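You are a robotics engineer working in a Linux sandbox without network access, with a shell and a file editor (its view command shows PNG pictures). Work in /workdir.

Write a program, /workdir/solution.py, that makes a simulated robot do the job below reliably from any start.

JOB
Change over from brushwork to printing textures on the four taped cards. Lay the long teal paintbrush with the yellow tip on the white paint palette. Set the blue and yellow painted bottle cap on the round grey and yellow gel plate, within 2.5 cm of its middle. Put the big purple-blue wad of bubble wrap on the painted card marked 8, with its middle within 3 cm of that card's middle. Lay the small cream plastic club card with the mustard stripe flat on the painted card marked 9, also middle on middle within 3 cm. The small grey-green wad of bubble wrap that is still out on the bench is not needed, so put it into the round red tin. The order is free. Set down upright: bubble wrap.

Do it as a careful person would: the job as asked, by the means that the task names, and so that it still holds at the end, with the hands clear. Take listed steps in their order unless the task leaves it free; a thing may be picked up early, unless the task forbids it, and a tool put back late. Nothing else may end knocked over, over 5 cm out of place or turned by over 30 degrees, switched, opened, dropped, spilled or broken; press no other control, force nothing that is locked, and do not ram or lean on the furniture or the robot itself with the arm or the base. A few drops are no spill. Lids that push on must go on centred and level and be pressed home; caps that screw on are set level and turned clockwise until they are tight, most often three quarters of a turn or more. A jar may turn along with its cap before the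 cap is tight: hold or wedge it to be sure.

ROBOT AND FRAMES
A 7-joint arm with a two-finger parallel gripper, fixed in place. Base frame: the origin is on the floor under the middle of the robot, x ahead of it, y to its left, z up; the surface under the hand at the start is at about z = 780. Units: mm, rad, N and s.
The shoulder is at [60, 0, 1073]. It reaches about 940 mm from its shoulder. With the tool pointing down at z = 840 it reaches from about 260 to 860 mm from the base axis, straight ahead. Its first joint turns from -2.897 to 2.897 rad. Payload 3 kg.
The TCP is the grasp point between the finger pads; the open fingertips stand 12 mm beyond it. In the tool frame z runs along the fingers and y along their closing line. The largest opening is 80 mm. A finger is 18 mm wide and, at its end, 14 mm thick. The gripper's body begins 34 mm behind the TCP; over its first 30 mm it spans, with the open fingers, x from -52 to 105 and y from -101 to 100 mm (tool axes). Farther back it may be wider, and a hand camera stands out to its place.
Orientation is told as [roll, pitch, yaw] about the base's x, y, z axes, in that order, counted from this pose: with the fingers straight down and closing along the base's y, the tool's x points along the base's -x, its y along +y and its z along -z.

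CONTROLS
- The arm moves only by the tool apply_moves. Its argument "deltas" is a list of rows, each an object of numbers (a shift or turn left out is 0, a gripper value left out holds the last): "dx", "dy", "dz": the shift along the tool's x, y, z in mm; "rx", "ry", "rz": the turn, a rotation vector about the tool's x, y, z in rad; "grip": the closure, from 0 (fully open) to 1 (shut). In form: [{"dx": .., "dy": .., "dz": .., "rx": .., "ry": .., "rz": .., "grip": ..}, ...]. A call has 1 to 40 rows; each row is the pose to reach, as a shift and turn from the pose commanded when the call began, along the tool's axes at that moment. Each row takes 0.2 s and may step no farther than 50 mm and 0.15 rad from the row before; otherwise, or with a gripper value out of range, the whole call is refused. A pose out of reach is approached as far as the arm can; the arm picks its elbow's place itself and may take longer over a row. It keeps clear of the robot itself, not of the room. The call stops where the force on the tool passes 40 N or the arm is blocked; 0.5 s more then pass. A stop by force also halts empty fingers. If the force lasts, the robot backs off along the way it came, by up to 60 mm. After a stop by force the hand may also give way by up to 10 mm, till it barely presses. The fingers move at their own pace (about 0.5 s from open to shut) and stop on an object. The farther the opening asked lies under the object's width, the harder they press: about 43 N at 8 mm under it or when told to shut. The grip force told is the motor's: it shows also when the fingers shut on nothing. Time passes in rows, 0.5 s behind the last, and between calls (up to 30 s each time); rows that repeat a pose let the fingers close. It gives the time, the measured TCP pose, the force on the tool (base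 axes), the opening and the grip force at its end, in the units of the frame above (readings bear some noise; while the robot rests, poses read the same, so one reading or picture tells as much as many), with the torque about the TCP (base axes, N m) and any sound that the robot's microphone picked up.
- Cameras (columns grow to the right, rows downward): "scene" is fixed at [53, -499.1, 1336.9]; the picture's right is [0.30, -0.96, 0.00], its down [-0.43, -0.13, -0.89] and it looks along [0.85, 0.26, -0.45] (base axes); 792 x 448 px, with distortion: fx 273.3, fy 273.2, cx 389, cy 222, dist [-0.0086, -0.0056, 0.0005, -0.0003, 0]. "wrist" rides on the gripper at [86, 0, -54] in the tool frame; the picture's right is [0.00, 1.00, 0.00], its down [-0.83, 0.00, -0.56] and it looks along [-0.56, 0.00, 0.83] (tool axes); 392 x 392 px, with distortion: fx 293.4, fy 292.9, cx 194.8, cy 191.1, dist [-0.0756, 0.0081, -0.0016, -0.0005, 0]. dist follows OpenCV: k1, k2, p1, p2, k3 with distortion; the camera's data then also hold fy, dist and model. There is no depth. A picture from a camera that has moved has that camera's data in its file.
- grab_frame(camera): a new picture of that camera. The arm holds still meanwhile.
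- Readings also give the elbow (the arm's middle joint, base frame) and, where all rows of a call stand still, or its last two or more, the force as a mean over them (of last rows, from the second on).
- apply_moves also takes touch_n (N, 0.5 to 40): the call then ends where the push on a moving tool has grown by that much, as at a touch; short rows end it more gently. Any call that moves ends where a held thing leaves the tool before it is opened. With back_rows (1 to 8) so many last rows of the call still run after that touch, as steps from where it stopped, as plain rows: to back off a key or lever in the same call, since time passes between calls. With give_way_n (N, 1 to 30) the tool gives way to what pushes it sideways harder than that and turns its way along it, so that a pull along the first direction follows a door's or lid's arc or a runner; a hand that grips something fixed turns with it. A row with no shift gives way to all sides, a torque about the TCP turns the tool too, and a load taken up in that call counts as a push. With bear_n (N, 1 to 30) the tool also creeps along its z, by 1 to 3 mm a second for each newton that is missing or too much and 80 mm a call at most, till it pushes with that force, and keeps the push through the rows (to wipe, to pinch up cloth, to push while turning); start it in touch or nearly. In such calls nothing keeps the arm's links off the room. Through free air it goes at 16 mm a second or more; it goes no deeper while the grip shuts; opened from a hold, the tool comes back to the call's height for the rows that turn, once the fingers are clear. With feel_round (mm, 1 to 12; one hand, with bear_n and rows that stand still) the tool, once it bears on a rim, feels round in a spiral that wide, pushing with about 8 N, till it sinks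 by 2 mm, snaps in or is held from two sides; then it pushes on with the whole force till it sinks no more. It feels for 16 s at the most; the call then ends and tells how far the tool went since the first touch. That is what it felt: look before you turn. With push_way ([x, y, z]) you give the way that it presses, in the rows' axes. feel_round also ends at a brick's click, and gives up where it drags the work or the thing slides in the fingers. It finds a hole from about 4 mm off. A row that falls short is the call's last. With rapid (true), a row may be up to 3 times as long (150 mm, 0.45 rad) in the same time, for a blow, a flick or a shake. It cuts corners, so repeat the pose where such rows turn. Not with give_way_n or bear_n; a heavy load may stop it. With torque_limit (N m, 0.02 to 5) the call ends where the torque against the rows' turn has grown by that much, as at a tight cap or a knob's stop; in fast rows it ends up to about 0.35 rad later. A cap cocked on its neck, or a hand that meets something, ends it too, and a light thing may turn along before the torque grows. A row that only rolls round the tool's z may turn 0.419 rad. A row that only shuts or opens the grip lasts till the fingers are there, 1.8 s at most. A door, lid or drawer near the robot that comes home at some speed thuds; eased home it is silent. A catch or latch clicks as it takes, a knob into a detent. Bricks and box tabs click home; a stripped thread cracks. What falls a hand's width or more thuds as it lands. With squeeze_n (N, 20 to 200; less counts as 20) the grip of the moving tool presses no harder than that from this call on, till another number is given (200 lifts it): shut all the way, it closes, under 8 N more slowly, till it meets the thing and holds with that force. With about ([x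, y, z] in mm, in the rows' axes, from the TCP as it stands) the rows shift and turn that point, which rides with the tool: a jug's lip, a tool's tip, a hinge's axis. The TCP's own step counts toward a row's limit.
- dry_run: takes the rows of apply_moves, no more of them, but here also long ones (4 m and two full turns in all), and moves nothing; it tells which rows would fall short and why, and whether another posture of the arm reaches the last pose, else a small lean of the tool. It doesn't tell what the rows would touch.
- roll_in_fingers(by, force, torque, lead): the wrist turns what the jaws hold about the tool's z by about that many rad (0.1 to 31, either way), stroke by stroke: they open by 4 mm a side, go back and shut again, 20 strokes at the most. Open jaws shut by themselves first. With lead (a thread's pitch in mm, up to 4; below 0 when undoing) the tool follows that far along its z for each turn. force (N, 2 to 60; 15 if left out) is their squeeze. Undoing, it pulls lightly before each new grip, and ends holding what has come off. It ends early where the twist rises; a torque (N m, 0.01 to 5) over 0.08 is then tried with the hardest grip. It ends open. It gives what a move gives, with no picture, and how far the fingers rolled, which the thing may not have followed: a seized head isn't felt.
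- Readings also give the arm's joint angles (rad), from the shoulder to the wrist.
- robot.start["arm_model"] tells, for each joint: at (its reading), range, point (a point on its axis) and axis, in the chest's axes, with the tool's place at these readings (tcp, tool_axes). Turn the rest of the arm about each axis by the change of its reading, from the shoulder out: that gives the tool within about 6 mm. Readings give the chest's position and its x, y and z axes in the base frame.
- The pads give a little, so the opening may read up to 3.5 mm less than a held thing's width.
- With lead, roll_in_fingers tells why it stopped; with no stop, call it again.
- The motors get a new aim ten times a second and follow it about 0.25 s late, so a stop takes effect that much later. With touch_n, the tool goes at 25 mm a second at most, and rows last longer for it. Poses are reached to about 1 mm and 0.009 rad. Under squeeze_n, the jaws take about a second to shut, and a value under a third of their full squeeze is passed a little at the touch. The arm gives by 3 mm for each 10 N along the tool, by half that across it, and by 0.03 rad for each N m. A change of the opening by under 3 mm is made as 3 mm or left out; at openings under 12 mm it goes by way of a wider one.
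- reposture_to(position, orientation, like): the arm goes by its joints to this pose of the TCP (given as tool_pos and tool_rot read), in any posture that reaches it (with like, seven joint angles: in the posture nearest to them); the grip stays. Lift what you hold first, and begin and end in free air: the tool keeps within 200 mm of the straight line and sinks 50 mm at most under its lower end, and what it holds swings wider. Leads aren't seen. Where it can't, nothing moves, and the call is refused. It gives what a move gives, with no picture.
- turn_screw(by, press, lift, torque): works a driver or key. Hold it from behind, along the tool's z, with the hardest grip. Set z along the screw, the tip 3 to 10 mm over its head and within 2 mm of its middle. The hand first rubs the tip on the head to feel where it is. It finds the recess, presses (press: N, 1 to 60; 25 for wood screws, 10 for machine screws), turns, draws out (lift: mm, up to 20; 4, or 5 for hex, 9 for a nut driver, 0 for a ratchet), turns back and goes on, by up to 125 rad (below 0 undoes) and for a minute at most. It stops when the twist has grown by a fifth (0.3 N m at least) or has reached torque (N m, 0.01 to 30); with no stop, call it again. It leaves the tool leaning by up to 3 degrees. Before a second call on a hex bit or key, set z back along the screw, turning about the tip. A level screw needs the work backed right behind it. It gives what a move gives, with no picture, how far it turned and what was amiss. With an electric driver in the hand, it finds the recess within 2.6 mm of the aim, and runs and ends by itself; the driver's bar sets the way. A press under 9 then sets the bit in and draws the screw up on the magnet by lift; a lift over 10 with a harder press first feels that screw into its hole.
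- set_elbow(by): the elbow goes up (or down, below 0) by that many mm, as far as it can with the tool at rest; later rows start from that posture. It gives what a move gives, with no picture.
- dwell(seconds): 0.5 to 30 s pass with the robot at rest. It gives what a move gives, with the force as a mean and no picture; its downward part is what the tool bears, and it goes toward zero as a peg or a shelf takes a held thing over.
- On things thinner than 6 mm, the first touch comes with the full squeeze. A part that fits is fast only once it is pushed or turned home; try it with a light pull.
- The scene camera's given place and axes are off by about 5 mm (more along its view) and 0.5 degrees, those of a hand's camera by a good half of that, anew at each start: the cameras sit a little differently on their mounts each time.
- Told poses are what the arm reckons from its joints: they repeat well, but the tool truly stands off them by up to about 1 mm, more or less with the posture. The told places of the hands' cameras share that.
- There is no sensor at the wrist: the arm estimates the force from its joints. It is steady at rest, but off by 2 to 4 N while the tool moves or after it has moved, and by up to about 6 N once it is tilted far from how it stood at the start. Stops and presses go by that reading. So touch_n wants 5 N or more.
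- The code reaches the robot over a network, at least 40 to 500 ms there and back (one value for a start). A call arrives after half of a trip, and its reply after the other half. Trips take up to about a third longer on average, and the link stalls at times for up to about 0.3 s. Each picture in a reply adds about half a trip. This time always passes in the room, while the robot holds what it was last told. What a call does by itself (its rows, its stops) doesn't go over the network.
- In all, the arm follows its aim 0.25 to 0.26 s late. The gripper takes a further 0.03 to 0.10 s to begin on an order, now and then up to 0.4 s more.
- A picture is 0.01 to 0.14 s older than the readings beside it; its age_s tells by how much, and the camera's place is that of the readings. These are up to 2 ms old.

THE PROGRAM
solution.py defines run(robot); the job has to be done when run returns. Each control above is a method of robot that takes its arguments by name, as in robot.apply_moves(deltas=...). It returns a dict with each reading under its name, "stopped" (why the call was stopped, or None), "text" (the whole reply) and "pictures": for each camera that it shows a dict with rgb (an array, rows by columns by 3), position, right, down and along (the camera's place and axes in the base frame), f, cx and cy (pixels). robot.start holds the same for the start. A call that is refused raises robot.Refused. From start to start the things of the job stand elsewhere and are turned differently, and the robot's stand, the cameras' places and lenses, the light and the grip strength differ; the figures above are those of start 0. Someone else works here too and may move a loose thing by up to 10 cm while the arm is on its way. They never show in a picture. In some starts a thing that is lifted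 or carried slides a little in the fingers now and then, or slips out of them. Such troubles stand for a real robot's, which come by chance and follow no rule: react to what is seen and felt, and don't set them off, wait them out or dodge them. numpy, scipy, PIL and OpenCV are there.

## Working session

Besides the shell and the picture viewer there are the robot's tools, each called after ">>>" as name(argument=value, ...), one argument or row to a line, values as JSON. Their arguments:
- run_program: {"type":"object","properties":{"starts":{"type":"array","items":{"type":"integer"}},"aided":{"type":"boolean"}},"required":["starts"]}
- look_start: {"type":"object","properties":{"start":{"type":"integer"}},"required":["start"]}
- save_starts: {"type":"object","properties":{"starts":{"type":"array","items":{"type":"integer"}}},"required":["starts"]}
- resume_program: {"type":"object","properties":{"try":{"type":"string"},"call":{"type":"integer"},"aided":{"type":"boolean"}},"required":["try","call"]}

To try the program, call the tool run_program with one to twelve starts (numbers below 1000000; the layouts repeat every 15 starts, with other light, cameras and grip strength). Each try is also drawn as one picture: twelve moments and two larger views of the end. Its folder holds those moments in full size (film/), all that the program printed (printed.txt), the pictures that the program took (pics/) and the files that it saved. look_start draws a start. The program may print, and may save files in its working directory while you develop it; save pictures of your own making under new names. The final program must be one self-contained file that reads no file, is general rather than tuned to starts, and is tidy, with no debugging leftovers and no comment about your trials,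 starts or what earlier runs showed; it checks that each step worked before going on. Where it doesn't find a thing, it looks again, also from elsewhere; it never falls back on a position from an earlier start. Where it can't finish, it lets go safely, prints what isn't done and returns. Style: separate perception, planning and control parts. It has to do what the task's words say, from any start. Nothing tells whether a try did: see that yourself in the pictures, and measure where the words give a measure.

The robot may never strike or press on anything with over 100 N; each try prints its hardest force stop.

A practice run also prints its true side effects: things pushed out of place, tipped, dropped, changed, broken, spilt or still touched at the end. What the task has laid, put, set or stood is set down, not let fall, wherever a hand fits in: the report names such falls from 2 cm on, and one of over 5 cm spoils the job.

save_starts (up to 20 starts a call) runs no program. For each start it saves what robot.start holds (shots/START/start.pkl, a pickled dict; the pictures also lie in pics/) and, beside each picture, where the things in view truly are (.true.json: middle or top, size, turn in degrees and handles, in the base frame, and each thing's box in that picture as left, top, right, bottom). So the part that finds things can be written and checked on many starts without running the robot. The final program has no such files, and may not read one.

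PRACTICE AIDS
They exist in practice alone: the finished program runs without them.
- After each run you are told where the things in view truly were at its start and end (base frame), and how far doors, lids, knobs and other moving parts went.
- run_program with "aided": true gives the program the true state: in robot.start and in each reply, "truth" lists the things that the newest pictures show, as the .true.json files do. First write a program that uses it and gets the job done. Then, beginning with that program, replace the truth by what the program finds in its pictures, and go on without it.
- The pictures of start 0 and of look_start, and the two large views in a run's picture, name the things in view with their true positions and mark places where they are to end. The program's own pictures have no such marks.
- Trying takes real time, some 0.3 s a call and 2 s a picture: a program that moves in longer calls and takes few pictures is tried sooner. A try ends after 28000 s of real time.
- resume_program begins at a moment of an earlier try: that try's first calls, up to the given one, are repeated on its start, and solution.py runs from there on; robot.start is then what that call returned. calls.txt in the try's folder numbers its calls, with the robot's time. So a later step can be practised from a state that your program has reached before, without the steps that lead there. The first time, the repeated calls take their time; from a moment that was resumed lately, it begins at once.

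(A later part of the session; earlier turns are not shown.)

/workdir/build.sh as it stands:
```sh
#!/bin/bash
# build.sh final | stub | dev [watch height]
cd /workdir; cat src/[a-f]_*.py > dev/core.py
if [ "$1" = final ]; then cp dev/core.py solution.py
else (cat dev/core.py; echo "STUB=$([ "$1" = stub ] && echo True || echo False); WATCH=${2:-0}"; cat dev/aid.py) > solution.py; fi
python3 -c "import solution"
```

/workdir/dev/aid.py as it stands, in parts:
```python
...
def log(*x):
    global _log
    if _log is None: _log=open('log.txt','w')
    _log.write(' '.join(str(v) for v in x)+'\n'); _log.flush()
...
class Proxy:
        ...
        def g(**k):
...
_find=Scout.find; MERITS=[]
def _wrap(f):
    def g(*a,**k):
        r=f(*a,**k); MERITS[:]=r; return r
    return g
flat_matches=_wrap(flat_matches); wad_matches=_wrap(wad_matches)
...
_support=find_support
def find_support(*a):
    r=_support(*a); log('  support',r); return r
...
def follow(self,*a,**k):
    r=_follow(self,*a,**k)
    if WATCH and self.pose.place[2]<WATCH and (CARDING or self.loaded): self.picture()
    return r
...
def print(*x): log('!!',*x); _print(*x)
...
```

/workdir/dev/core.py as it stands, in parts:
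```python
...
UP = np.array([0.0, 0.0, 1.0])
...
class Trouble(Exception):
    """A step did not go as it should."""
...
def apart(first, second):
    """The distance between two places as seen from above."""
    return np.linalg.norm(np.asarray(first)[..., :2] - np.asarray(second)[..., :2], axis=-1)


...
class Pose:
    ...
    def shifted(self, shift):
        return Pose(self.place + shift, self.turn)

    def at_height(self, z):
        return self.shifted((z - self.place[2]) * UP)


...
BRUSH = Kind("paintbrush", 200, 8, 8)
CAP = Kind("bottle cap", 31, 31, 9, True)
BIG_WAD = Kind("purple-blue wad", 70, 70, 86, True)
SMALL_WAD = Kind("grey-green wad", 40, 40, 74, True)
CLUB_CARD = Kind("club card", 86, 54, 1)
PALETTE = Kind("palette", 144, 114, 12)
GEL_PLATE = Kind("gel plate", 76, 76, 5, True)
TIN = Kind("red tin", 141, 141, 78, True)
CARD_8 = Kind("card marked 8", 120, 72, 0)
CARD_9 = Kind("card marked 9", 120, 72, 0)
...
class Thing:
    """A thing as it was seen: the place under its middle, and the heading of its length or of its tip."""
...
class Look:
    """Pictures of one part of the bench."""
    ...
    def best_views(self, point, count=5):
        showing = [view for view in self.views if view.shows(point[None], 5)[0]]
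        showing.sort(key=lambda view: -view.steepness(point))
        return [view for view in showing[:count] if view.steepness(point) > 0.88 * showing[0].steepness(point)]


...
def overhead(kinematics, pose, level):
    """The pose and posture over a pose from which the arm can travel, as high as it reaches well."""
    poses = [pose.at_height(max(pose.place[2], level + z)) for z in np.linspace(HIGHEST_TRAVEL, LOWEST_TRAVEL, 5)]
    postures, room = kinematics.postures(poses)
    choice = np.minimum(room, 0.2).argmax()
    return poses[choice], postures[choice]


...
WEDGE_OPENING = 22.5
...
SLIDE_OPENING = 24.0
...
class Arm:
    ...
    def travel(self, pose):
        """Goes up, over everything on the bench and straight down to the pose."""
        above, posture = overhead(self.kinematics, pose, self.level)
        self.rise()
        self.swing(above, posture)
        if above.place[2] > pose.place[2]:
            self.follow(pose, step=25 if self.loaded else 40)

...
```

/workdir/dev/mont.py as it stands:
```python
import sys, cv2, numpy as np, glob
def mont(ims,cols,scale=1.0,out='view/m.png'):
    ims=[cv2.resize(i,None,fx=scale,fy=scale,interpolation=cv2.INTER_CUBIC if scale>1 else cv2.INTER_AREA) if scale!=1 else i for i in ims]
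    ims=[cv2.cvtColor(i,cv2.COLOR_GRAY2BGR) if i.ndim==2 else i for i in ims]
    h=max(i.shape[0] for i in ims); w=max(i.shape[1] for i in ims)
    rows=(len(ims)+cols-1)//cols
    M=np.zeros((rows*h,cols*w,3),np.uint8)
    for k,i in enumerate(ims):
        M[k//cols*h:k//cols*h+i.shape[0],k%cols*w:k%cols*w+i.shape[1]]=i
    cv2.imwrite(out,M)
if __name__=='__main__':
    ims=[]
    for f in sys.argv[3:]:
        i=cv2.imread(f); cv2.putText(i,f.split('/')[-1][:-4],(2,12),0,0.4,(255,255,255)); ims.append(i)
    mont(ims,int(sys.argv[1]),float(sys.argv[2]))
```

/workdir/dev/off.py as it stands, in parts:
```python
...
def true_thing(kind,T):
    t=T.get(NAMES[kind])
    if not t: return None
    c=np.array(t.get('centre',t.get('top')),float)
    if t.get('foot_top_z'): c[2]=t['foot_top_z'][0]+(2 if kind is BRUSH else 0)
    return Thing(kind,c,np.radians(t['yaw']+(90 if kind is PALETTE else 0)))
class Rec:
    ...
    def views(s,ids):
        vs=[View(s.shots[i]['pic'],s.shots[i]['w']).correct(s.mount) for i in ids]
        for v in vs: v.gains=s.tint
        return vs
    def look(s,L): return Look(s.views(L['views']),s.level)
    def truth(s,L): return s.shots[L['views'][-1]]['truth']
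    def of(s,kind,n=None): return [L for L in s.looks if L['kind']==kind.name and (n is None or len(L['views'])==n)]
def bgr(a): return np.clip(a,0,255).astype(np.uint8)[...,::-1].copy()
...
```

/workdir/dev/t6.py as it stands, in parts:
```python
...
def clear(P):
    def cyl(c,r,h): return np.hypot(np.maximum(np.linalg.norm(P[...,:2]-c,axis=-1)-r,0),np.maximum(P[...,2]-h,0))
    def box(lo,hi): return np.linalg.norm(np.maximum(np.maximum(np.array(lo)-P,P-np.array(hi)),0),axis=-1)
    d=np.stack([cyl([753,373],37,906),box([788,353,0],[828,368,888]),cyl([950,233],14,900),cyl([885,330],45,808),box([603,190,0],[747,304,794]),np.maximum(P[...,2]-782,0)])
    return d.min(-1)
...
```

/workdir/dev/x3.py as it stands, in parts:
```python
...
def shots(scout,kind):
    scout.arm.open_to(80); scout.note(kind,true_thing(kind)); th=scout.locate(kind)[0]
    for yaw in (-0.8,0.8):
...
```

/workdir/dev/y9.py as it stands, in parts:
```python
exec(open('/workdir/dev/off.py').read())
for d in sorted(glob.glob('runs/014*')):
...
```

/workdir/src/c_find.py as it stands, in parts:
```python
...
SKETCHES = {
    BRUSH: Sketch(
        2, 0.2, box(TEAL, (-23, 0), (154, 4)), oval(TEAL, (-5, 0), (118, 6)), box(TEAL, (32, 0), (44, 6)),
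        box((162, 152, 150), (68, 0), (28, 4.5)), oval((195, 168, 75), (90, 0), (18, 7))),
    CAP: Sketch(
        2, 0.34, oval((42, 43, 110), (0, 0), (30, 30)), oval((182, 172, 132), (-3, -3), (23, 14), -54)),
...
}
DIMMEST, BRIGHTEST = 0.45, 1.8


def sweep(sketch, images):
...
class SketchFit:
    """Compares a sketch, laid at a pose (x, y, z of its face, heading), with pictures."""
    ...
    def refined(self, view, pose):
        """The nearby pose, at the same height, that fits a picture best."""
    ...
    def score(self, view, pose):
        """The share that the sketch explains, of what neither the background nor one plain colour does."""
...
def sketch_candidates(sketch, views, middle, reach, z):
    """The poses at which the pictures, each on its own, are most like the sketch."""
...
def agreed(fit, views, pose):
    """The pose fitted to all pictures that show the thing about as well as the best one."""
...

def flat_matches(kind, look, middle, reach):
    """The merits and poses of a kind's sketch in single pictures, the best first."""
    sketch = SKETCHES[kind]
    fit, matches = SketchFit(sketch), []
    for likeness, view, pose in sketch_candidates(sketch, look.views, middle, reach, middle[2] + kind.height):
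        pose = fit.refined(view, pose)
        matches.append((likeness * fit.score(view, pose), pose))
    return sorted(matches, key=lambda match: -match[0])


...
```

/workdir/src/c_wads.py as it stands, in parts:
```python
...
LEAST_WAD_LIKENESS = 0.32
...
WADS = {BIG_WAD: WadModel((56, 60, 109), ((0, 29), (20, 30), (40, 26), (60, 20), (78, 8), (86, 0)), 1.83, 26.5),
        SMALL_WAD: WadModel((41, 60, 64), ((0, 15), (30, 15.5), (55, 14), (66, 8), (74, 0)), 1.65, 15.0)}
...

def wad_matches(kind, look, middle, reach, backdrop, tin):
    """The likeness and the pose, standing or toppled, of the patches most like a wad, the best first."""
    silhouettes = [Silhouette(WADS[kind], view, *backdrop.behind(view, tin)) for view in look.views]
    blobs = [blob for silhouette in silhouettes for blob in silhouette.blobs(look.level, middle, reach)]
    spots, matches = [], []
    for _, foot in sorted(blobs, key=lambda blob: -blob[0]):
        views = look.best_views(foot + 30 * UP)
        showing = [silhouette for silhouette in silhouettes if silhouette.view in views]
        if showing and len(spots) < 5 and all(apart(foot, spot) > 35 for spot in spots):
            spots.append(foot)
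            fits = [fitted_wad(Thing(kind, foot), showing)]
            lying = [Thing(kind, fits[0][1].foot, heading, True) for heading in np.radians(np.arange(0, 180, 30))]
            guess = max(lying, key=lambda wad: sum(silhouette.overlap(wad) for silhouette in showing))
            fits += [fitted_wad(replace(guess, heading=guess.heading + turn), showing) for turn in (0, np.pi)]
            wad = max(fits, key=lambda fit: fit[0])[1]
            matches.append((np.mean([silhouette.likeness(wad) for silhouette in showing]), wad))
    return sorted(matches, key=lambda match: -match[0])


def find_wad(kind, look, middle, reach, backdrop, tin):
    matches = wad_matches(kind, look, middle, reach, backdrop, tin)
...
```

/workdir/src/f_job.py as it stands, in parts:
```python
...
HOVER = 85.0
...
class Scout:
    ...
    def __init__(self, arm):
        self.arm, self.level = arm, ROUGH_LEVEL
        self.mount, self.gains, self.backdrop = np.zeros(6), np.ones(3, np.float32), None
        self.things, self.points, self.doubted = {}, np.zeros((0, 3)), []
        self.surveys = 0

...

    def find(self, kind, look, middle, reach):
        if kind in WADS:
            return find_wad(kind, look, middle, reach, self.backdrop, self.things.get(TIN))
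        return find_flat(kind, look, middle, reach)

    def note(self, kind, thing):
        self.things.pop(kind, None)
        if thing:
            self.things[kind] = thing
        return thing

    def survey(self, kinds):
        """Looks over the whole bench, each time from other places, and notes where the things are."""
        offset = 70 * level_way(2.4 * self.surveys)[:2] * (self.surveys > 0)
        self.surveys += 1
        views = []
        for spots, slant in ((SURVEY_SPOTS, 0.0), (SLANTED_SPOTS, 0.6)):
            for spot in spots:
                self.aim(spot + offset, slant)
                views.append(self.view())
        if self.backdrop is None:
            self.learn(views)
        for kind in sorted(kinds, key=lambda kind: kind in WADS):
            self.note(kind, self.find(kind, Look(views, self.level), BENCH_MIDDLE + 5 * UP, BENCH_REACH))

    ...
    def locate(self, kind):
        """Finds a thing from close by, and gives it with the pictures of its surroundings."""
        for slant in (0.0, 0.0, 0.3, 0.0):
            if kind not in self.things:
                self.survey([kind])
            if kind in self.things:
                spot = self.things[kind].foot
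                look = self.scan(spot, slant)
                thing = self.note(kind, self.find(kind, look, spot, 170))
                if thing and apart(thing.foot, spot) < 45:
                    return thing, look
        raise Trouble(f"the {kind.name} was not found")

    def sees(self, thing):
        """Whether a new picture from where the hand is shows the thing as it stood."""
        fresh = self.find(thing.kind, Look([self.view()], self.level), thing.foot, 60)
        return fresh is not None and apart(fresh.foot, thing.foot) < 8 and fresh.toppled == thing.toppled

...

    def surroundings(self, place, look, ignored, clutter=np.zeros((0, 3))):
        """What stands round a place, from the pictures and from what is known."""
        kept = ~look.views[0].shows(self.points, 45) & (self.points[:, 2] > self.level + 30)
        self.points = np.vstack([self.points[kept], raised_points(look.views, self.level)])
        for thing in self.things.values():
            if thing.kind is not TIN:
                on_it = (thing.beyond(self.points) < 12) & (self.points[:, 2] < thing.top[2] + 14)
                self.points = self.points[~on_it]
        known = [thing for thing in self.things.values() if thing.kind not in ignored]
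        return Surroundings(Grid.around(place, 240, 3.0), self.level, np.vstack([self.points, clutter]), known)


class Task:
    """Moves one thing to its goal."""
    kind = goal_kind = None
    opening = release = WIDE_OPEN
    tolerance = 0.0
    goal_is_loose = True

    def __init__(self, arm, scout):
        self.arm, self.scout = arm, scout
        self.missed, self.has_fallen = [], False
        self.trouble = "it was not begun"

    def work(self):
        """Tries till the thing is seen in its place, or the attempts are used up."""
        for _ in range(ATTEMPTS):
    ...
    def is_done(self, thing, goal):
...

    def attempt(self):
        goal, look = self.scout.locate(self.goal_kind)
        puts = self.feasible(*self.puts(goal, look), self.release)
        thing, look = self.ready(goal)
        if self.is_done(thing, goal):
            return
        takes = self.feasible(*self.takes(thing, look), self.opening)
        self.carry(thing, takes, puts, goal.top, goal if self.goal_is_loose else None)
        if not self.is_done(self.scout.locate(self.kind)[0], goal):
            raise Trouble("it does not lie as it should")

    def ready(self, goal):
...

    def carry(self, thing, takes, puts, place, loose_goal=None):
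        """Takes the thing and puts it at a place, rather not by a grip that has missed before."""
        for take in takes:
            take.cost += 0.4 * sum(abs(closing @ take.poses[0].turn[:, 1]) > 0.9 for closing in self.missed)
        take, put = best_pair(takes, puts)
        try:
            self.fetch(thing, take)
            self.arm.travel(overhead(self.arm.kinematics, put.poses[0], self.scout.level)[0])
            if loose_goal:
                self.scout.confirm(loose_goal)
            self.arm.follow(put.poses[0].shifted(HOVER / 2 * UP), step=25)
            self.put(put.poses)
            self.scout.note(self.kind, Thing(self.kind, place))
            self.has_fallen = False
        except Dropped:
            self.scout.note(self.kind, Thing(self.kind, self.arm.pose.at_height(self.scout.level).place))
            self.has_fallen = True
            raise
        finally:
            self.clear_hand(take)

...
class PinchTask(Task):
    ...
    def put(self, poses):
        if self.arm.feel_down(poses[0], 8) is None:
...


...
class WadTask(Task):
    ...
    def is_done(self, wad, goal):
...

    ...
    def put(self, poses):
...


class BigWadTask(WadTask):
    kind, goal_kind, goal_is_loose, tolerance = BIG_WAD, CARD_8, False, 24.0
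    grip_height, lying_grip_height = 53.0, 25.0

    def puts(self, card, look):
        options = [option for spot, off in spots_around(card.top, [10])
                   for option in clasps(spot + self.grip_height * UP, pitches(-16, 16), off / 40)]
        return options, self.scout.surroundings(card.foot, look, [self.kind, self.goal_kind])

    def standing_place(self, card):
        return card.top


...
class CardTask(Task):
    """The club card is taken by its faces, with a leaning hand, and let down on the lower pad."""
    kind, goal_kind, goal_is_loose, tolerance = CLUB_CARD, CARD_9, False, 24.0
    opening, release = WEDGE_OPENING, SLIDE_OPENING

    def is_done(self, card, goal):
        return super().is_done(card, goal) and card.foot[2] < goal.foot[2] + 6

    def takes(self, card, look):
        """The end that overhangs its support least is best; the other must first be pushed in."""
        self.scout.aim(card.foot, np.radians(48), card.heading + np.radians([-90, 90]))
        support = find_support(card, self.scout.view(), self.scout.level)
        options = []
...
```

```bash
cd /workdir && cat > dev/z1.py <<'E'
exec(open('/workdir/dev/off.py').read())
ims=[]
for d in sys.argv[2:]:
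    R=Rec(d)
    for L in R.looks:
        if len(L['views'])==1 and any(a in L['kind'] for a in sys.argv[1].split(',')) and R.shots[L['views'][0]]['call']<R.shots[-6]['call']:
            v=R.views(L['views'])[0]; im=bgr(v.rgb*(0.6+0.4*v.clear[...,None])); cv2.putText(im,'%s %.2f'%(L['kind'],L['merit']),(2,16),0,0.6,(255,255,255),2); ims.append(im)
mont(ims[:16],4,0.58)
E
python3 dev/z1.py "palette,club,brush,gel,tin" runs/018_start30 runs/018_start31
```

```text
(no output)
```

View /workdir/view/m.png

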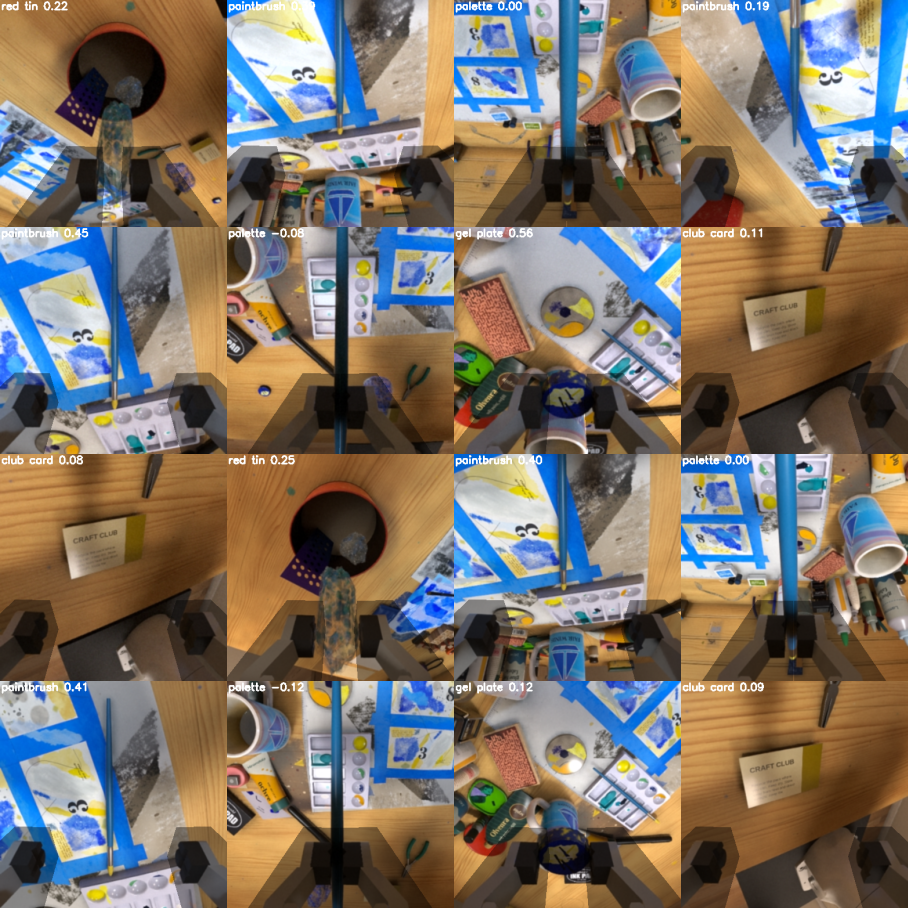

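```bash
cd /workdir && grep -B3 -A3 "passed its" runs/018_start31/log.txt | cut -c1-200; cat > dev/z2.py <<'E'
exec(open('/workdir/dev/off.py').read())
cv2.setNumThreads(1)
for kind,goal in ((BRUSH,PALETTE),(CAP,GEL_PLATE),(SMALL_WAD,TIN))[int(sys.argv[1]):int(sys.argv[2])]:
    out=[]
    for d in sorted(glob.glob('runs/01[0148]*')):
        R=Rec(d); L=R.of(kind,5)[-1]; g=true_thing(goal,R.truth(L))
        if apart(true_thing(kind,R.truth(L)).foot,g.foot)>40: continue
        m=flat_matches(goal,R.look(L),g.foot,110)
        out.append([m[0][0],apart(m[0][1],g.foot),max([a for a,p in m if apart(p,g.foot)>25],default=0)])
    print(goal.name,len(out)); print(np.percentile(out,[0,10,50,100],axis=0))
E
(python3 dev/z2.py 0 1 > /tmp/a.txt 2>&1 & python3 dev/z2.py 1 3 > /tmp/b.txt 2>&1; wait); cat /tmp/a.txt /tmp/b.txt
```

```text
  find bottle cap 1 m0.37 r-1.55 [240.3 238.3 781.1] 41  true [242. 239. 780.] 38 err 1.8 t0.3
240 apply [240.4, 239.2, 880.8] [0.   0.14 0.87] F [-0.1, 1.2, -0.6] w 44.9 0.1   
241 apply [241.5, 239.7, 804.5] [0.   0.14 0.87] F [-1.0, 0.1, 0.6] w 44.9 0.1 {'touch_n': 8.0}  
242 apply [241.4, 239.3, 793.7] [0.   0.14 0.87] F [0.2, 0.3, -1.3] w 44.9 0.2 {'touch_n': 6.0} stopped in row 17: the force on the tool passed its limit at 
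243 apply [241.5, 239.4, 795.7] [0.   0.14 0.87] F [-0.4, 0.0, -1.4] w 44.9 0.0   
244 apply [241.6, 239.4, 795.6] [0.   0.14 0.87] F [-0.4, 0.2, -1.5] w 29.4 22.7 {'squeeze_n': 25}  
      * large[241.0, 240.0, 845.0] y37.0 t0 was [241.0, 240.0, 785.0]
palette 18
[[ 0.15  0.69 -0.17]
 [ 0.16  0.75 -0.14]
 [ 0.2   1.38  0.  ]
 [ 0.25  2.32  0.  ]]
gel plate 16
[[ 0.05  0.32 -0.27]
 [ 0.06  0.58 -0.21]
 [ 0.17  1.27 -0.09]
 [ 0.3   2.09  0.03]]
red tin 17
[[ 0.19  0.56 -1.36]
 [ 0.22  0.89 -0.67]
 [ 0.29  1.57 -0.31]
 [ 0.33  2.83  0.01]]
```

```bash
cd /workdir && python3 - <<'E'
s=open('src/c_find.py').read()
old=s[s.index("def flat_matches"):s.index("def find_support")]
new='''def convincing(matches, least_merit, last):
    """The best match that is good enough; where the thing was last seen, a fainter one will do."""
    for merit, thing in sorted(matches, key=lambda match: -match[0]):
        if merit > least_merit * (0.3 if last and apart(thing.foot, last.foot) < IN_PLACE else 1):
            return thing
    return None


def find_flat(kind, look, middle, reach, last):
    """The best match of a kind's sketch in any one picture, then fitted to all pictures that agree."""
    sketch = SKETCHES[kind]
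    fit, matches = SketchFit(sketch), []
    for likeness, view, pose in sketch_candidates(sketch, look.views, middle, reach, middle[2] + kind.height):
        pose = fit.refined(view, pose)
        matches.append((likeness * fit.score(view, pose), Thing(kind, pose[:3] - kind.height * UP, pose[3])))
    thing = convincing(matches, sketch.least_merit, last)
    if thing is None:
        return None
    pose = agreed(fit, look.best_views(thing.top) or look.views, np.append(thing.top, thing.heading))
    foot = pose[:3] - kind.height * UP
    if foot[2] < look.level + 7 and kind is not CLUB_CARD:
        foot[2] = look.level
    return Thing(kind, foot, pose[3])


'''
s=s.replace(old,new).replace("DIMMEST, BRIGHTEST = 0.45, 1.8\n","DIMMEST, BRIGHTEST = 0.45, 1.8\nIN_PLACE = 12.0\n")
open('src/c_find.py','w').write(s)
s=open('src/c_wads.py').read()
s=s.replace('''def wad_matches(kind, look, middle, reach, backdrop, tin):
    """The likeness and the pose, standing or toppled, of the patches most like a wad, the best first."""''','''def find_wad(kind, look, middle, reach, last, backdrop, tin):
    """The patch most like a wad, fitted as a standing or as a toppled one."""''')
s=s[:s.index("    return sorted(matches, key")]+"    return convincing(matches, LEAST_WAD_LIKENESS, last)\n"
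open('src/c_wads.py','w').write(s)

s=open('src/f_job.py').read()
s=s.replace("self.things, self.points, self.doubted = {}, np.zeros((0, 3)), []","self.things, self.hints, self.points, self.doubted = {}, {}, np.zeros((0, 3)), []")
old=s[s.index("    def find(self"):s.index("    def survey(self")]
new='''    def find(self, kind, look, middle, reach):
        last = self.things.get(kind)
        if kind in WADS:
            return find_wad(kind, look, middle, reach, last, self.backdrop, self.things.get(TIN))
        return find_flat(kind, look, middle, reach, last)

    def note(self, kind, thing):
        """Keeps a sighting of a thing, or that it was not seen."""
        self.things.pop(kind, None)
        self.hints.pop(kind, None)
        if thing:
            self.things[kind], self.hints[kind] = thing, thing.foot
        return thing

    def expect(self, kind, place):
        """Keeps where to look first for a thing that the hand has moved."""
        self.note(kind, None)
        self.hints[kind] = place

'''
s=s.replace(old,new)
s=s.replace('''            if kind not in self.things:
                self.survey([kind])
            if kind in self.things:
                spot = self.things[kind].foot
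''','''            if kind not in self.hints:
                self.survey([kind])
            if kind in self.hints:
                spot = self.hints[kind]
''')
old=s[s.index("    def sees(self"):s.index("    def surroundings(self")]
new='''    def sees(self, thing, look=None):
        """Whether a look, or else a new picture from where the hand is, shows the thing as it stood."""
        fresh = self.find(thing.kind, look or Look([self.view()], self.level), thing.foot, 60)
        return fresh is not None and apart(fresh.foot, thing.foot) < IN_PLACE and fresh.toppled == thing.toppled

    def confirm(self, thing):
        """Raises if a thing seems to have been moved, unless that doubt has proved groundless before."""
        groundless = any(old.kind is thing.kind and apart(old.foot, thing.foot) < 4 for old in self.doubted)
        if not groundless and not self.sees(thing):
            self.doubted.append(thing)
            raise Trouble(f"the {thing.kind.name} is no longer seen where it stood")

'''
s=s.replace(old,new)
s=s.replace("    goal_is_loose = True\n","")
s=s.replace('''        self.carry(thing, takes, puts, goal.top, goal if self.goal_is_loose else None)
        if not self.is_done(self.scout.locate(self.kind)[0], goal):
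            raise Trouble("it does not lie as it should")
''','''        self.carry(thing, takes, puts, goal.top, goal if self.goal_kind is TIN else None)
        thing, look = self.scout.locate(self.kind)
        if not (self.is_done(thing, goal) and self.scout.sees(goal, look)):
            raise Trouble("it does not lie as it should")
''')
s=s.replace("def carry(self, thing, takes, puts, place, loose_goal=None):","def carry(self, thing, takes, puts, place, vessel=None):")
s=s.replace('''            self.arm.travel(overhead(self.arm.kinematics, put.poses[0], self.scout.level)[0])
            if loose_goal:
                self.scout.confirm(loose_goal)
            self.arm.follow(put.poses[0].shifted(HOVER / 2 * UP), step=25)
''','''            self.arm.travel(overhead(self.arm.kinematics, put.poses[0], self.scout.level)[0])
            if vessel:
                self.scout.confirm(vessel)
            self.arm.follow(put.poses[0].shifted(HOVER * UP), step=25)
''')
s=s.replace("self.scout.note(self.kind, Thing(self.kind, place))","self.scout.expect(self.kind, place)")
s=s.replace("self.scout.note(self.kind, Thing(self.kind, self.arm.pose.at_height(self.scout.level).place))","self.scout.expect(self.kind, self.arm.pose.at_height(self.scout.level).place)")
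s=s.replace("kind, goal_kind, goal_is_loose, tolerance = BIG_WAD, CARD_8, False, 24.0","kind, goal_kind, tolerance = BIG_WAD, CARD_8, 24.0")
s=s.replace('''    kind, goal_kind, goal_is_loose, tolerance = CLUB_CARD, CARD_9, False, 24.0
    opening, release = WEDGE_OPENING, SLIDE_OPENING
''','''    kind, goal_kind, opening, release, tolerance = CLUB_CARD, CARD_9, WEDGE_OPENING, SLIDE_OPENING, 24.0
''')
open('src/f_job.py','w').write(s)

s=open('dev/aid.py').read()
old=s[s.index("def _wrap(f)"):s.index("def find(self")]
s=s.replace(old,'''_convincing=convincing
def convincing(matches,*a):
    MERITS[:]=sorted(matches,key=lambda m:-m[0]); return _convincing(matches,*a)
''')
open('dev/aid.py','w').write(s)
E
./build.sh dev
cat > dev/rep.py <<'E'
"""summary of dev runs from their logs: weakest merits, troubles"""
import sys,re,glob
for d in sys.argv[1:]:
    L=open(d+'/log.txt').read().split('\n'); out=[]
    for l in L:
        m=re.match(r'  find (.*?) (\d+) m(\S+) r(\S+) (.*)',l)
        if m:
            e=re.search(r'err (\S+)',l); n=int(m[2])
            if m[5].startswith('None') or 'TOPP' in l or (e and float(e[1])>(4 if n==5 else 8)) or (n>1 and float(m[4])>0.75*float(m[3])): out.append(re.sub(' +',' ',l)[:130])
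        elif l.startswith('!!') and 'All five' not in l or 'passed its' in l or 'left the' in l and 'w 0' in l: out.append(re.sub(' +',' ',l)[:150])
        elif 'plan' in l and float(l.split()[-3])<0.35: out.append(l)
    print('##',d,L[-2]); print('\n'.join(out))
E
```

```text
(no output)
```

>>> run_program(
  starts=[32,33,35,36,37,38],
  aided=true,
)

```text
start 32: the program ran to its end; ended at 917 s after 610 calls; force stops 1, the hardest at 40 N; side effects: key card doesn't lie flat; picture: runs/019_start32/film.png
truly, at the start (base frame, mm): round paintbrush middle [632.0, 242.0, 787.0], turned 75.0 degrees; paint palette middle [625.0, 396.0, 788.0], turned -89.0 degrees; large painted bottle cap middle [258.0, 220.0, 784.0], turned -160.0 degrees; round gel plate middle [774.0, 415.0, 784.0], turned -90.0 degrees; blue bubble wrap wad middle [382.0, 167.0, 823.0], turned -3.0 degrees; number 8 card top [775.0, 243.0, 782.0], turned -90.0 degrees; green bubble wrap wad middle [208.0, 596.0, 817.0], turned -168.0 degrees; red scrap tin middle [341.0, -103.0, 819.0], turned 178.0 degrees; plastic club card middle [330.0, 287.0, 797.0], turned -90.0 degrees; number 9 card top [678.0, 88.0, 782.0], turned -90.0 degrees; washi tape roll middle [330.0, 300.0, 788.0], turned -90.0 degrees
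truly, at the end (base frame, mm): round paintbrush middle [624.0, 397.0, 798.0], turned -179.0 degrees; paint palette middle [625.0, 396.0, 788.0], turned -89.0 degrees; large painted bottle cap middle [763.0, 409.0, 791.0], turned 7.0 degrees; round gel plate middle [774.0, 416.0, 784.0], turned -90.0 degrees; blue bubble wrap wad middle [776.0, 244.0, 825.0], turned -142.0 degrees; number 8 card top [775.0, 243.0, 782.0], turned -90.0 degrees; green bubble wrap wad middle [356.0, -93.0, 821.0], turned -36.0 degrees; red scrap tin middle [341.0, -103.0, 819.0], turned 178.0 degrees; plastic club card middle [330.0, 266.0, 793.0], turned -91.0 degrees; number 9 card top [678.0, 88.0, 782.0], turned -90.0 degrees; glue stick cap middle [900.0, 383.0, 888.0], turned -33.0 degrees; white glue bottle cap middle [928.0, 525.0, 936.0], turned -25.0 degrees; glue stick middle [900.0, 383.0, 835.0], turned -33.0 degrees; water mug middle [721.0, 518.0, 843.0], turned -10.0 degrees; left tape strip middle [739.0, 320.0, 782.0], turned -90.0 degrees; steel tear ruler middle [999.0, 481.0, 914.0], turned 78.0 degrees
truly, parts that move: pliers handle turns from 0 (shut) to 40 (open) degrees: 6.9 at the start, 6.9 to 6.9 on the way, 6.9 at the end; punch button slides from 0 (shut) to 4 (open) mm: -0 at the start, -0 to -0 on the way, -0 at the end; water mister pump slides from 0 (shut) to 6 (open) mm: -0 at the start, -0 to -0 on the way, -0 at the end; front art card turns from 0 (shut) to -138 (open) degrees: 0 at the start, 0 to 0 on the way, 0 at the end; date stamp handle slides from 0 (shut) to 12 (open) mm: -0 at the start, -0 to -0 on the way, -0 at the end; brayer roller turns from 0 (shut) to 360 (open) degrees: -0.1 at the start, -0.1 to -0.1 on the way, -0.1 at the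 end
grey-green wad: the grey-green wad is no longer seen where it stood
purple-blue wad: the purple-blue wad is no longer seen where it stood
club card: the arm was stopped: stopped in row 1: the force on the tool passed its limit at 40 N (the readings are from after the stop); the commanded pose is now the measured one
club card: there was no card in the fingers
club card: there is no room for the hand
club card: there is no room for the hand
club card: there is no room for the hand
club card: there is no room for the hand
club card: there is no room for the hand
club card: there is no room for the hand
club card: there was no card in the fingers
Not done: the club card to the card marked 9, since there was no card in the fingers.

start 33: the program ran to its end; ended at 784 s after 465 calls; force stops 0; side effects: none; picture: runs/019_start33/film.png
truly, at the start (base frame, mm): round paintbrush middle [732.0, 142.0, 787.0], turned 75.0 degrees; paint palette middle [725.0, 297.0, 788.0], turned -89.0 degrees; large painted bottle cap middle [429.0, 357.0, 784.0], turned 125.0 degrees; round gel plate middle [874.0, 315.0, 784.0], turned -90.0 degrees; blue bubble wrap wad middle [329.0, 130.0, 823.0], turned 117.0 degrees; number 8 card top [875.0, 143.0, 782.0], turned -90.0 degrees; green bubble wrap wad middle [505.0, 506.0, 817.0], turned 141.0 degrees; red scrap tin middle [386.0, -90.0, 819.0], turned 83.0 degrees; plastic club card middle [430.0, 187.0, 797.0], turned -90.0 degrees; number 9 card top [778.0, -12.0, 782.0], turned -90.0 degrees; purple stencil middle [379.0, -36.0, 845.0], turned 99.0 degrees; teal pliers middle [521.0, 117.0, 784.0], turned -105.0 degrees; pliers handle middle [537.0, 132.0, 784.0], turned to 4.4 degrees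 (shut 0.0, open 40.0); grey bubble wrap wad middle [344.0, -89.0, 821.0], turned 88.0 degrees; black marker middle [603.0, 352.0, 788.0], turned -137.0 degrees
truly, at the end (base frame, mm): round paintbrush middle [723.0, 297.0, 798.0], turned 1.0 degrees; paint palette middle [725.0, 297.0, 788.0], turned -89.0 degrees; large painted bottle cap middle [429.0, 357.0, 784.0], turned 125.0 degrees; round gel plate middle [874.0, 315.0, 784.0], turned -90.0 degrees; blue bubble wrap wad middle [878.0, 146.0, 825.0], turned -24.0 degrees; number 8 card top [875.0, 143.0, 782.0], turned -90.0 degrees; green bubble wrap wad middle [404.0, -107.0, 821.0], turned -79.0 degrees; red scrap tin middle [386.0, -90.0, 819.0], turned 83.0 degrees; plastic club card middle [775.0, -18.0, 783.0], turned 90.0 degrees; number 9 card top [778.0, -12.0, 782.0], turned -90.0 degrees; water mister pump middle [886.0, -159.0, 915.0], slid to -0.0 (shut 0.0, open 6.0); bottom tape strip middle [738.0, 63.0, 783.0], turned -90.0 degrees; centre tape strip middle [826.0, 62.0, 782.0], turned -90.0 degrees; painted card sheet middle [821.0, 56.0, 782.0], turned -90.0 degrees; middle tape strip middle [849.0, 66.0, 782.0], turned -90.0 degrees; craft mat middle [832.0, 70.0, 781.0], turned -90.0 degrees
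truly, parts that move: pliers handle turns from 0 (shut) to 40 (open) degrees: 4.4 at the start, 4.4 to 4.4 on the way, 4.4 at the end; punch button slides from 0 (shut) to 4 (open) mm: -0 at the start, -0 to -0 on the way, -0 at the end; water mister pump slides from 0 (shut) to 6 (open) mm: -0 at the start, -0 to -0 on the way, -0 at the end; date stamp handle slides from 0 (shut) to 12 (open) mm: -0 at the start, -0 to -0 on the way, -0 at the end
purple-blue wad: the purple-blue wad is no longer seen where it stood
bottle cap: there is no room for the hand
bottle cap: there is no room for the hand
bottle cap: there is no room for the hand
bottle cap: there is no room for the hand
bottle cap: there is no room for the hand
bottle cap: there is no room for the hand
bottle cap: there is no room for the hand
bottle cap: there is no room for the hand
bottle cap: there is no room for the hand
Not done: the bottle cap to the gel plate, since there is no room for the hand.

start 35: the program ran to its end; ended at 490 s after 296 calls; force stops 0; side effects: none; picture: runs/019_start35/film.png
truly, at the start (base frame, mm): round paintbrush middle [682.0, 92.0, 787.0], turned 75.0 degrees; paint palette middle [675.0, 247.0, 788.0], turned -89.0 degrees; large painted bottle cap middle [388.0, 75.0, 784.0], turned -82.0 degrees; round gel plate middle [824.0, 265.0, 784.0], turned -90.0 degrees; blue bubble wrap wad middle [428.0, 163.0, 823.0], turned -88.0 degrees; number 8 card top [825.0, 93.0, 782.0], turned -90.0 degrees; green bubble wrap wad middle [338.0, 375.0, 817.0], turned -140.0 degrees; red scrap tin middle [485.0, -193.0, 819.0], turned -166.0 degrees; plastic club card middle [367.0, 139.0, 797.0], turned -83.0 degrees; number 9 card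 top [728.0, -62.0, 782.0], turned -90.0 degrees; purple stencil middle [437.0, -219.0, 845.0], turned -149.0 degrees; grey bubble wrap wad middle [499.0, -233.0, 821.0], turned -160.0 degrees; teal pliers middle [476.0, 71.0, 784.0], turned -109.0 degrees; pliers handle middle [493.0, 86.0, 784.0], turned to 4.3 degrees (shut 0.0, open 40.0); washi tape roll middle [380.0, 150.0, 788.0], turned -90.0 degrees
truly, at the end (base frame, mm): round paintbrush middle [675.0, 247.0, 798.0], turned 1.0 degrees; paint palette middle [675.0, 247.0, 788.0], turned -89.0 degrees; large painted bottle cap middle [826.0, 265.0, 791.0], turned -31.0 degrees; round gel plate middle [824.0, 266.0, 784.0], turned -90.0 degrees; blue bubble wrap wad middle [828.0, 96.0, 825.0], turned -88.0 degrees; number 8 card top [825.0, 93.0, 782.0], turned -90.0 degrees; green bubble wrap wad middle [491.0, -172.0, 821.0], turned 142.0 degrees; red scrap tin middle [485.0, -193.0, 819.0], turned -166.0 degrees; plastic club card middle [728.0, -63.0, 783.0], turned 90.0 degrees; number 9 card top [728.0, -62.0, 782.0], turned -90.0 degrees; water mister pump middle [836.0, -209.0, 915.0], slid to -0.0 (shut 0.0, open 6.0); water mister middle [836.0, -209.0, 842.0], turned 110.0 degrees; right tape strip middle [790.0, -134.0, 782.0], turned -90.0 degrees; bottom tape strip middle [688.0, 13.0, 783.0], turned -90.0 degrees; centre tape strip middle [776.0, 12.0, 782.0], turned -90.0 degrees; painted card sheet middle [771.0, 6.0, 782.0], turned -90.0 degrees
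truly, parts that move: pliers handle turns from 0 (shut) to 40 (open) degrees: 4.3 at the start, 4.3 to 4.3 on the way, 4.3 at the end; punch button slides from 0 (shut) to 4 (open) mm: -0 at the start, -0 to -0 on the way, -0 at the end; water mister pump slides from 0 (shut) to 6 (open) mm: -0 at the start, -0 to -0 on the way, -0 at the end; date stamp handle slides from 0 (shut) to 12 (open) mm: -0 at the start, -0 to -0 on the way, -0 at the end; brayer roller turns from 0 (shut) to 360 (open) degrees: -0.1 at the start, -0.1 to -0.1 on the way, -0.1 at the end
All five things were seen in their places.

start 36: the program ran to its end; ended at 520 s after 320 calls; force stops 0; side effects: none; picture: runs/019_start36/film.png
truly, at the start (base frame, mm): round paintbrush middle [632.0, 242.0, 787.0], turned 75.0 degrees; paint palette middle [625.0, 396.0, 788.0], turned -89.0 degrees; large painted bottle cap middle [309.0, 536.0, 784.0], turned 149.0 degrees; round gel plate middle [774.0, 415.0, 784.0], turned -90.0 degrees; blue bubble wrap wad middle [440.0, 286.0, 823.0], turned 46.0 degrees; number 8 card top [775.0, 243.0, 782.0], turned -90.0 degrees; green bubble wrap wad middle [346.0, 424.0, 817.0], turned 128.0 degrees; red scrap tin middle [403.0, -83.0, 819.0], turned -54.0 degrees; plastic club card middle [330.0, 287.0, 797.0], turned -90.0 degrees; number 9 card top [678.0, 88.0, 782.0], turned -90.0 degrees; grey bubble wrap wad middle [434.0, -55.0, 821.0], turned -48.0 degrees; purple stencil middle [445.0, -118.0, 845.0], turned -38.0 degrees; teal pliers middle [421.0, 217.0, 784.0], turned -105.0 degrees; pliers handle middle [437.0, 232.0, 784.0], turned to 4.4 degrees (shut 0.0, open 40.0); bottom tape strip middle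 [638.0, 163.0, 783.0], turned -90.0 degrees; water mister pump middle [786.0, -59.0, 915.0], slid to -0.0 (shut 0.0, open 6.0)
truly, at the end (base frame, mm): round paintbrush middle [623.0, 396.0, 798.0], turned 1.0 degrees; paint palette middle [625.0, 396.0, 788.0], turned -89.0 degrees; large painted bottle cap middle [773.0, 413.0, 791.0], turned 29.0 degrees; round gel plate middle [774.0, 415.0, 784.0], turned -90.0 degrees; blue bubble wrap wad middle [774.0, 237.0, 825.0], turned 46.0 degrees; number 8 card top [775.0, 243.0, 782.0], turned -90.0 degrees; green bubble wrap wad middle [378.0, -90.0, 821.0], turned 120.0 degrees; red scrap tin middle [403.0, -83.0, 819.0], turned -54.0 degrees; plastic club card middle [674.0, 86.0, 783.0], turned 91.0 degrees; number 9 card top [678.0, 88.0, 782.0], turned -90.0 degrees; water mister pump middle [786.0, -59.0, 915.0], slid to -0.0 (shut 0.0, open 6.0); water mister middle [786.0, -59.0, 842.0], turned 110.0 degrees; right tape strip middle [740.0, 16.0, 782.0], turned -90.0 degrees; centre tape strip middle [726.0, 162.0, 782.0], turned -90.0 degrees; bottom tape strip middle [638.0, 163.0, 783.0], turned -90.0 degrees; painted card sheet middle [721.0, 156.0, 782.0], turned -90.0 degrees
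truly, parts that move: pliers handle turns from 0 (shut) to 40 (open) degrees: 4.4 at the start, 4.4 to 4.4 on the way, 4.4 at the end; water mister pump slides from 0 (shut) to 6 (open) mm: -0 at the start, -0 to -0 on the way, -0 at the end; punch button slides from 0 (shut) to 4 (open) mm: -0 at the start, -0 to -0 on the way, -0 at the end; front art card turns from 0 (shut) to -138 (open) degrees: 0 at the start, 0 to 0 on the way, 0 at the end; date stamp handle slides from 0 (shut) to 12 (open) mm: -0 at the start, -0 to -0 on the way, -0 at the end; brayer roller turns from 0 (shut) to 360 (open) degrees: -0.1 at the start, -0.1 to -0.1 on the way, -0.1 at the end
purple-blue wad: the purple-blue wad is no longer seen where it stood
All five things were seen in their places.

start 37: the program ran to its end; ended at 576 s after 356 calls; force stops 0; side effects: none; picture: runs/019_start37/film.png
truly, at the start (base frame, mm): round paintbrush middle [632.0, 242.0, 787.0], turned 75.0 degrees; paint palette middle [625.0, 396.0, 788.0], turned -89.0 degrees; large painted bottle cap middle [364.0, 501.0, 784.0], turned -18.0 degrees; round gel plate middle [774.0, 415.0, 784.0], turned -90.0 degrees; blue bubble wrap wad middle [458.0, 301.0, 823.0], turned -36.0 degrees; number 8 card top [775.0, 243.0, 782.0], turned -90.0 degrees; green bubble wrap wad middle [227.0, 312.0, 817.0], turned -39.0 degrees; red scrap tin middle [298.0, 137.0, 819.0], turned 94.0 degrees; plastic club card middle [330.0, 287.0, 797.0], turned -90.0 degrees; number 9 card top [678.0, 88.0, 782.0], turned -90.0 degrees; purple stencil middle [280.0, 188.0, 845.0], turned 111.0 degrees; washi tape roll middle [330.0, 300.0, 788.0], turned -90.0 degrees; grey bubble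 wrap wad middle [257.0, 129.0, 821.0], turned 100.0 degrees
truly, at the end (base frame, mm): round paintbrush middle [626.0, 397.0, 798.0], turned -179.0 degrees; paint palette middle [625.0, 396.0, 788.0], turned -89.0 degrees; large painted bottle cap middle [764.0, 412.0, 791.0], turned 8.0 degrees; round gel plate middle [774.0, 415.0, 784.0], turned -90.0 degrees; blue bubble wrap wad middle [776.0, 245.0, 825.0], turned -35.0 degrees; number 8 card top [775.0, 243.0, 782.0], turned -90.0 degrees; green bubble wrap wad middle [317.0, 119.0, 821.0], turned -140.0 degrees; red scrap tin middle [298.0, 137.0, 819.0], turned 94.0 degrees; plastic club card middle [676.0, 85.0, 783.0], turned 90.0 degrees; number 9 card top [678.0, 88.0, 782.0], turned -90.0 degrees; water mister pump middle [786.0, -59.0, 915.0], slid to -0.0 (shut 0.0, open 6.0); bottom tape strip middle [638.0, 163.0, 782.0], turned -90.0 degrees; centre tape strip middle [726.0, 162.0, 782.0], turned -90.0 degrees; painted card sheet middle [721.0, 156.0, 782.0], turned -90.0 degrees; middle tape strip middle [749.0, 166.0, 782.0], turned -90.0 degrees; craft mat middle [732.0, 169.0, 781.0], turned -90.0 degrees
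truly, parts that move: pliers handle turns from 0 (shut) to 40 (open) degrees: 4.4 at the start, 4.4 to 4.4 on the way, 4.4 at the end; punch button slides from 0 (shut) to 4 (open) mm: -0 at the start, -0 to -0 on the way, -0 at the end; water mister pump slides from 0 (shut) to 6 (open) mm: -0 at the start, -0 to -0 on the way, -0 at the end; front art card turns from 0 (shut) to -138 (open) degrees: 0 at the start, 0 to 0 on the way, 0 at the end; date stamp handle slides from 0 (shut) to 12 (open) mm: -0 at the start, -0 to -0 on the way, -0 at the end; brayer roller turns from 0 (shut) to 360 (open) degrees: -0.1 at the start, -0.1 to -0.1 on the way, -0.1 at the end
grey-green wad: the grey-green wad is no longer seen where it stood
grey-green wad: the red tin is no longer seen where it stood
All five things were seen in their places.

start 38: the program ran to its end; ended at 776 s after 506 calls; force stops 1, the hardest at 40 N; side effects: key card doesn't lie flat; picture: runs/019_start38/film.png
truly, at the start (base frame, mm): round paintbrush middle [682.0, 192.0, 787.0], turned 75.0 degrees; paint palette middle [675.0, 347.0, 788.0], turned -89.0 degrees; large painted bottle cap middle [361.0, 383.0, 784.0], turned -153.0 degrees; round gel plate middle [824.0, 365.0, 784.0], turned -90.0 degrees; blue bubble wrap wad middle [524.0, 297.0, 823.0], turned -168.0 degrees; number 8 card top [825.0, 193.0, 782.0], turned -90.0 degrees; green bubble wrap wad middle [304.0, 283.0, 817.0], turned -18.0 degrees; red scrap tin middle [422.0, -3.0, 819.0], turned 59.0 degrees; plastic club card middle [380.0, 237.0, 797.0], turned -90.0 degrees; number 9 card top [728.0, 38.0, 782.0], turned -90.0 degrees; purple stencil middle [438.0, 49.0, 845.0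], turned 75.0 degrees; grey bubble wrap wad middle [384.0, 15.0, 821.0], turned 64.0 degrees; teal pliers middle [471.0, 167.0, 784.0], turned -105.0 degrees; pliers handle middle [487.0, 182.0, 784.0], turned to 4.4 degrees (shut 0.0, open 40.0)
truly, at the end (base frame, mm): round paintbrush middle [678.0, 349.0, 798.0], turned -179.0 degrees; paint palette middle [675.0, 347.0, 788.0], turned -89.0 degrees; large painted bottle cap middle [815.0, 374.0, 791.0], turned 58.0 degrees; round gel plate middle [824.0, 366.0, 784.0], turned -90.0 degrees; blue bubble wrap wad middle [825.0, 205.0, 825.0], turned 176.0 degrees; number 8 card top [825.0, 193.0, 782.0], turned -90.0 degrees; green bubble wrap wad middle [427.0, -23.0, 821.0], turned -159.0 degrees; red scrap tin middle [422.0, -3.0, 819.0], turned 59.0 degrees; plastic club card middle [379.0, 220.0, 793.0], turned -89.0 degrees; glue stick cap middle [950.0, 333.0, 888.0], turned -33.0 degrees; water mug middle [771.0, 468.0, 843.0], turned -10.0 degrees; white glue bottle cap middle [978.0, 475.0, 936.0], turned -25.0 degrees; glue stick middle [950.0, 333.0, 835.0], turned -33.0 degrees; craft glue bottle cap middle [970.0, 547.0, 912.0], turned -21.0 degrees; script stamp middle [893.0, 432.0, 792.0], turned -34.0 degrees; left tape strip middle [789.0, 270.0, 782.0], turned -90.0 degrees
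truly, parts that move: pliers handle turns from 0 (shut) to 40 (open) degrees: 4.4 at the start, 4.4 to 4.4 on the way, 4.4 at the end; punch button slides from 0 (shut) to 4 (open) mm: -0 at the start, -0 to -0 on the way, -0 at the end; water mister pump slides from 0 (shut) to 6 (open) mm: -0 at the start, -0 to -0 on the way, -0 at the end; date stamp handle slides from 0 (shut) to 12 (open) mm: -0 at the start, -0 to -0 on the way, -0 at the end
club card: the arm was stopped: stopped in row 1: the force on the tool passed its limit at 40 N (the readings are from after the stop); the commanded pose is now the measured one
club card: the club card is no longer seen where it stood
club card: the lower finger did not come down on the bench
club card: there is no room for the hand
club card: the lower finger did not come down on the bench
club card: there is no room for the hand
club card: there is no room for the hand
club card: the lower finger did not come down on the bench
club card: there is no room for the hand
Not done: the club card to the card marked 9, since there is no room for the hand.
```

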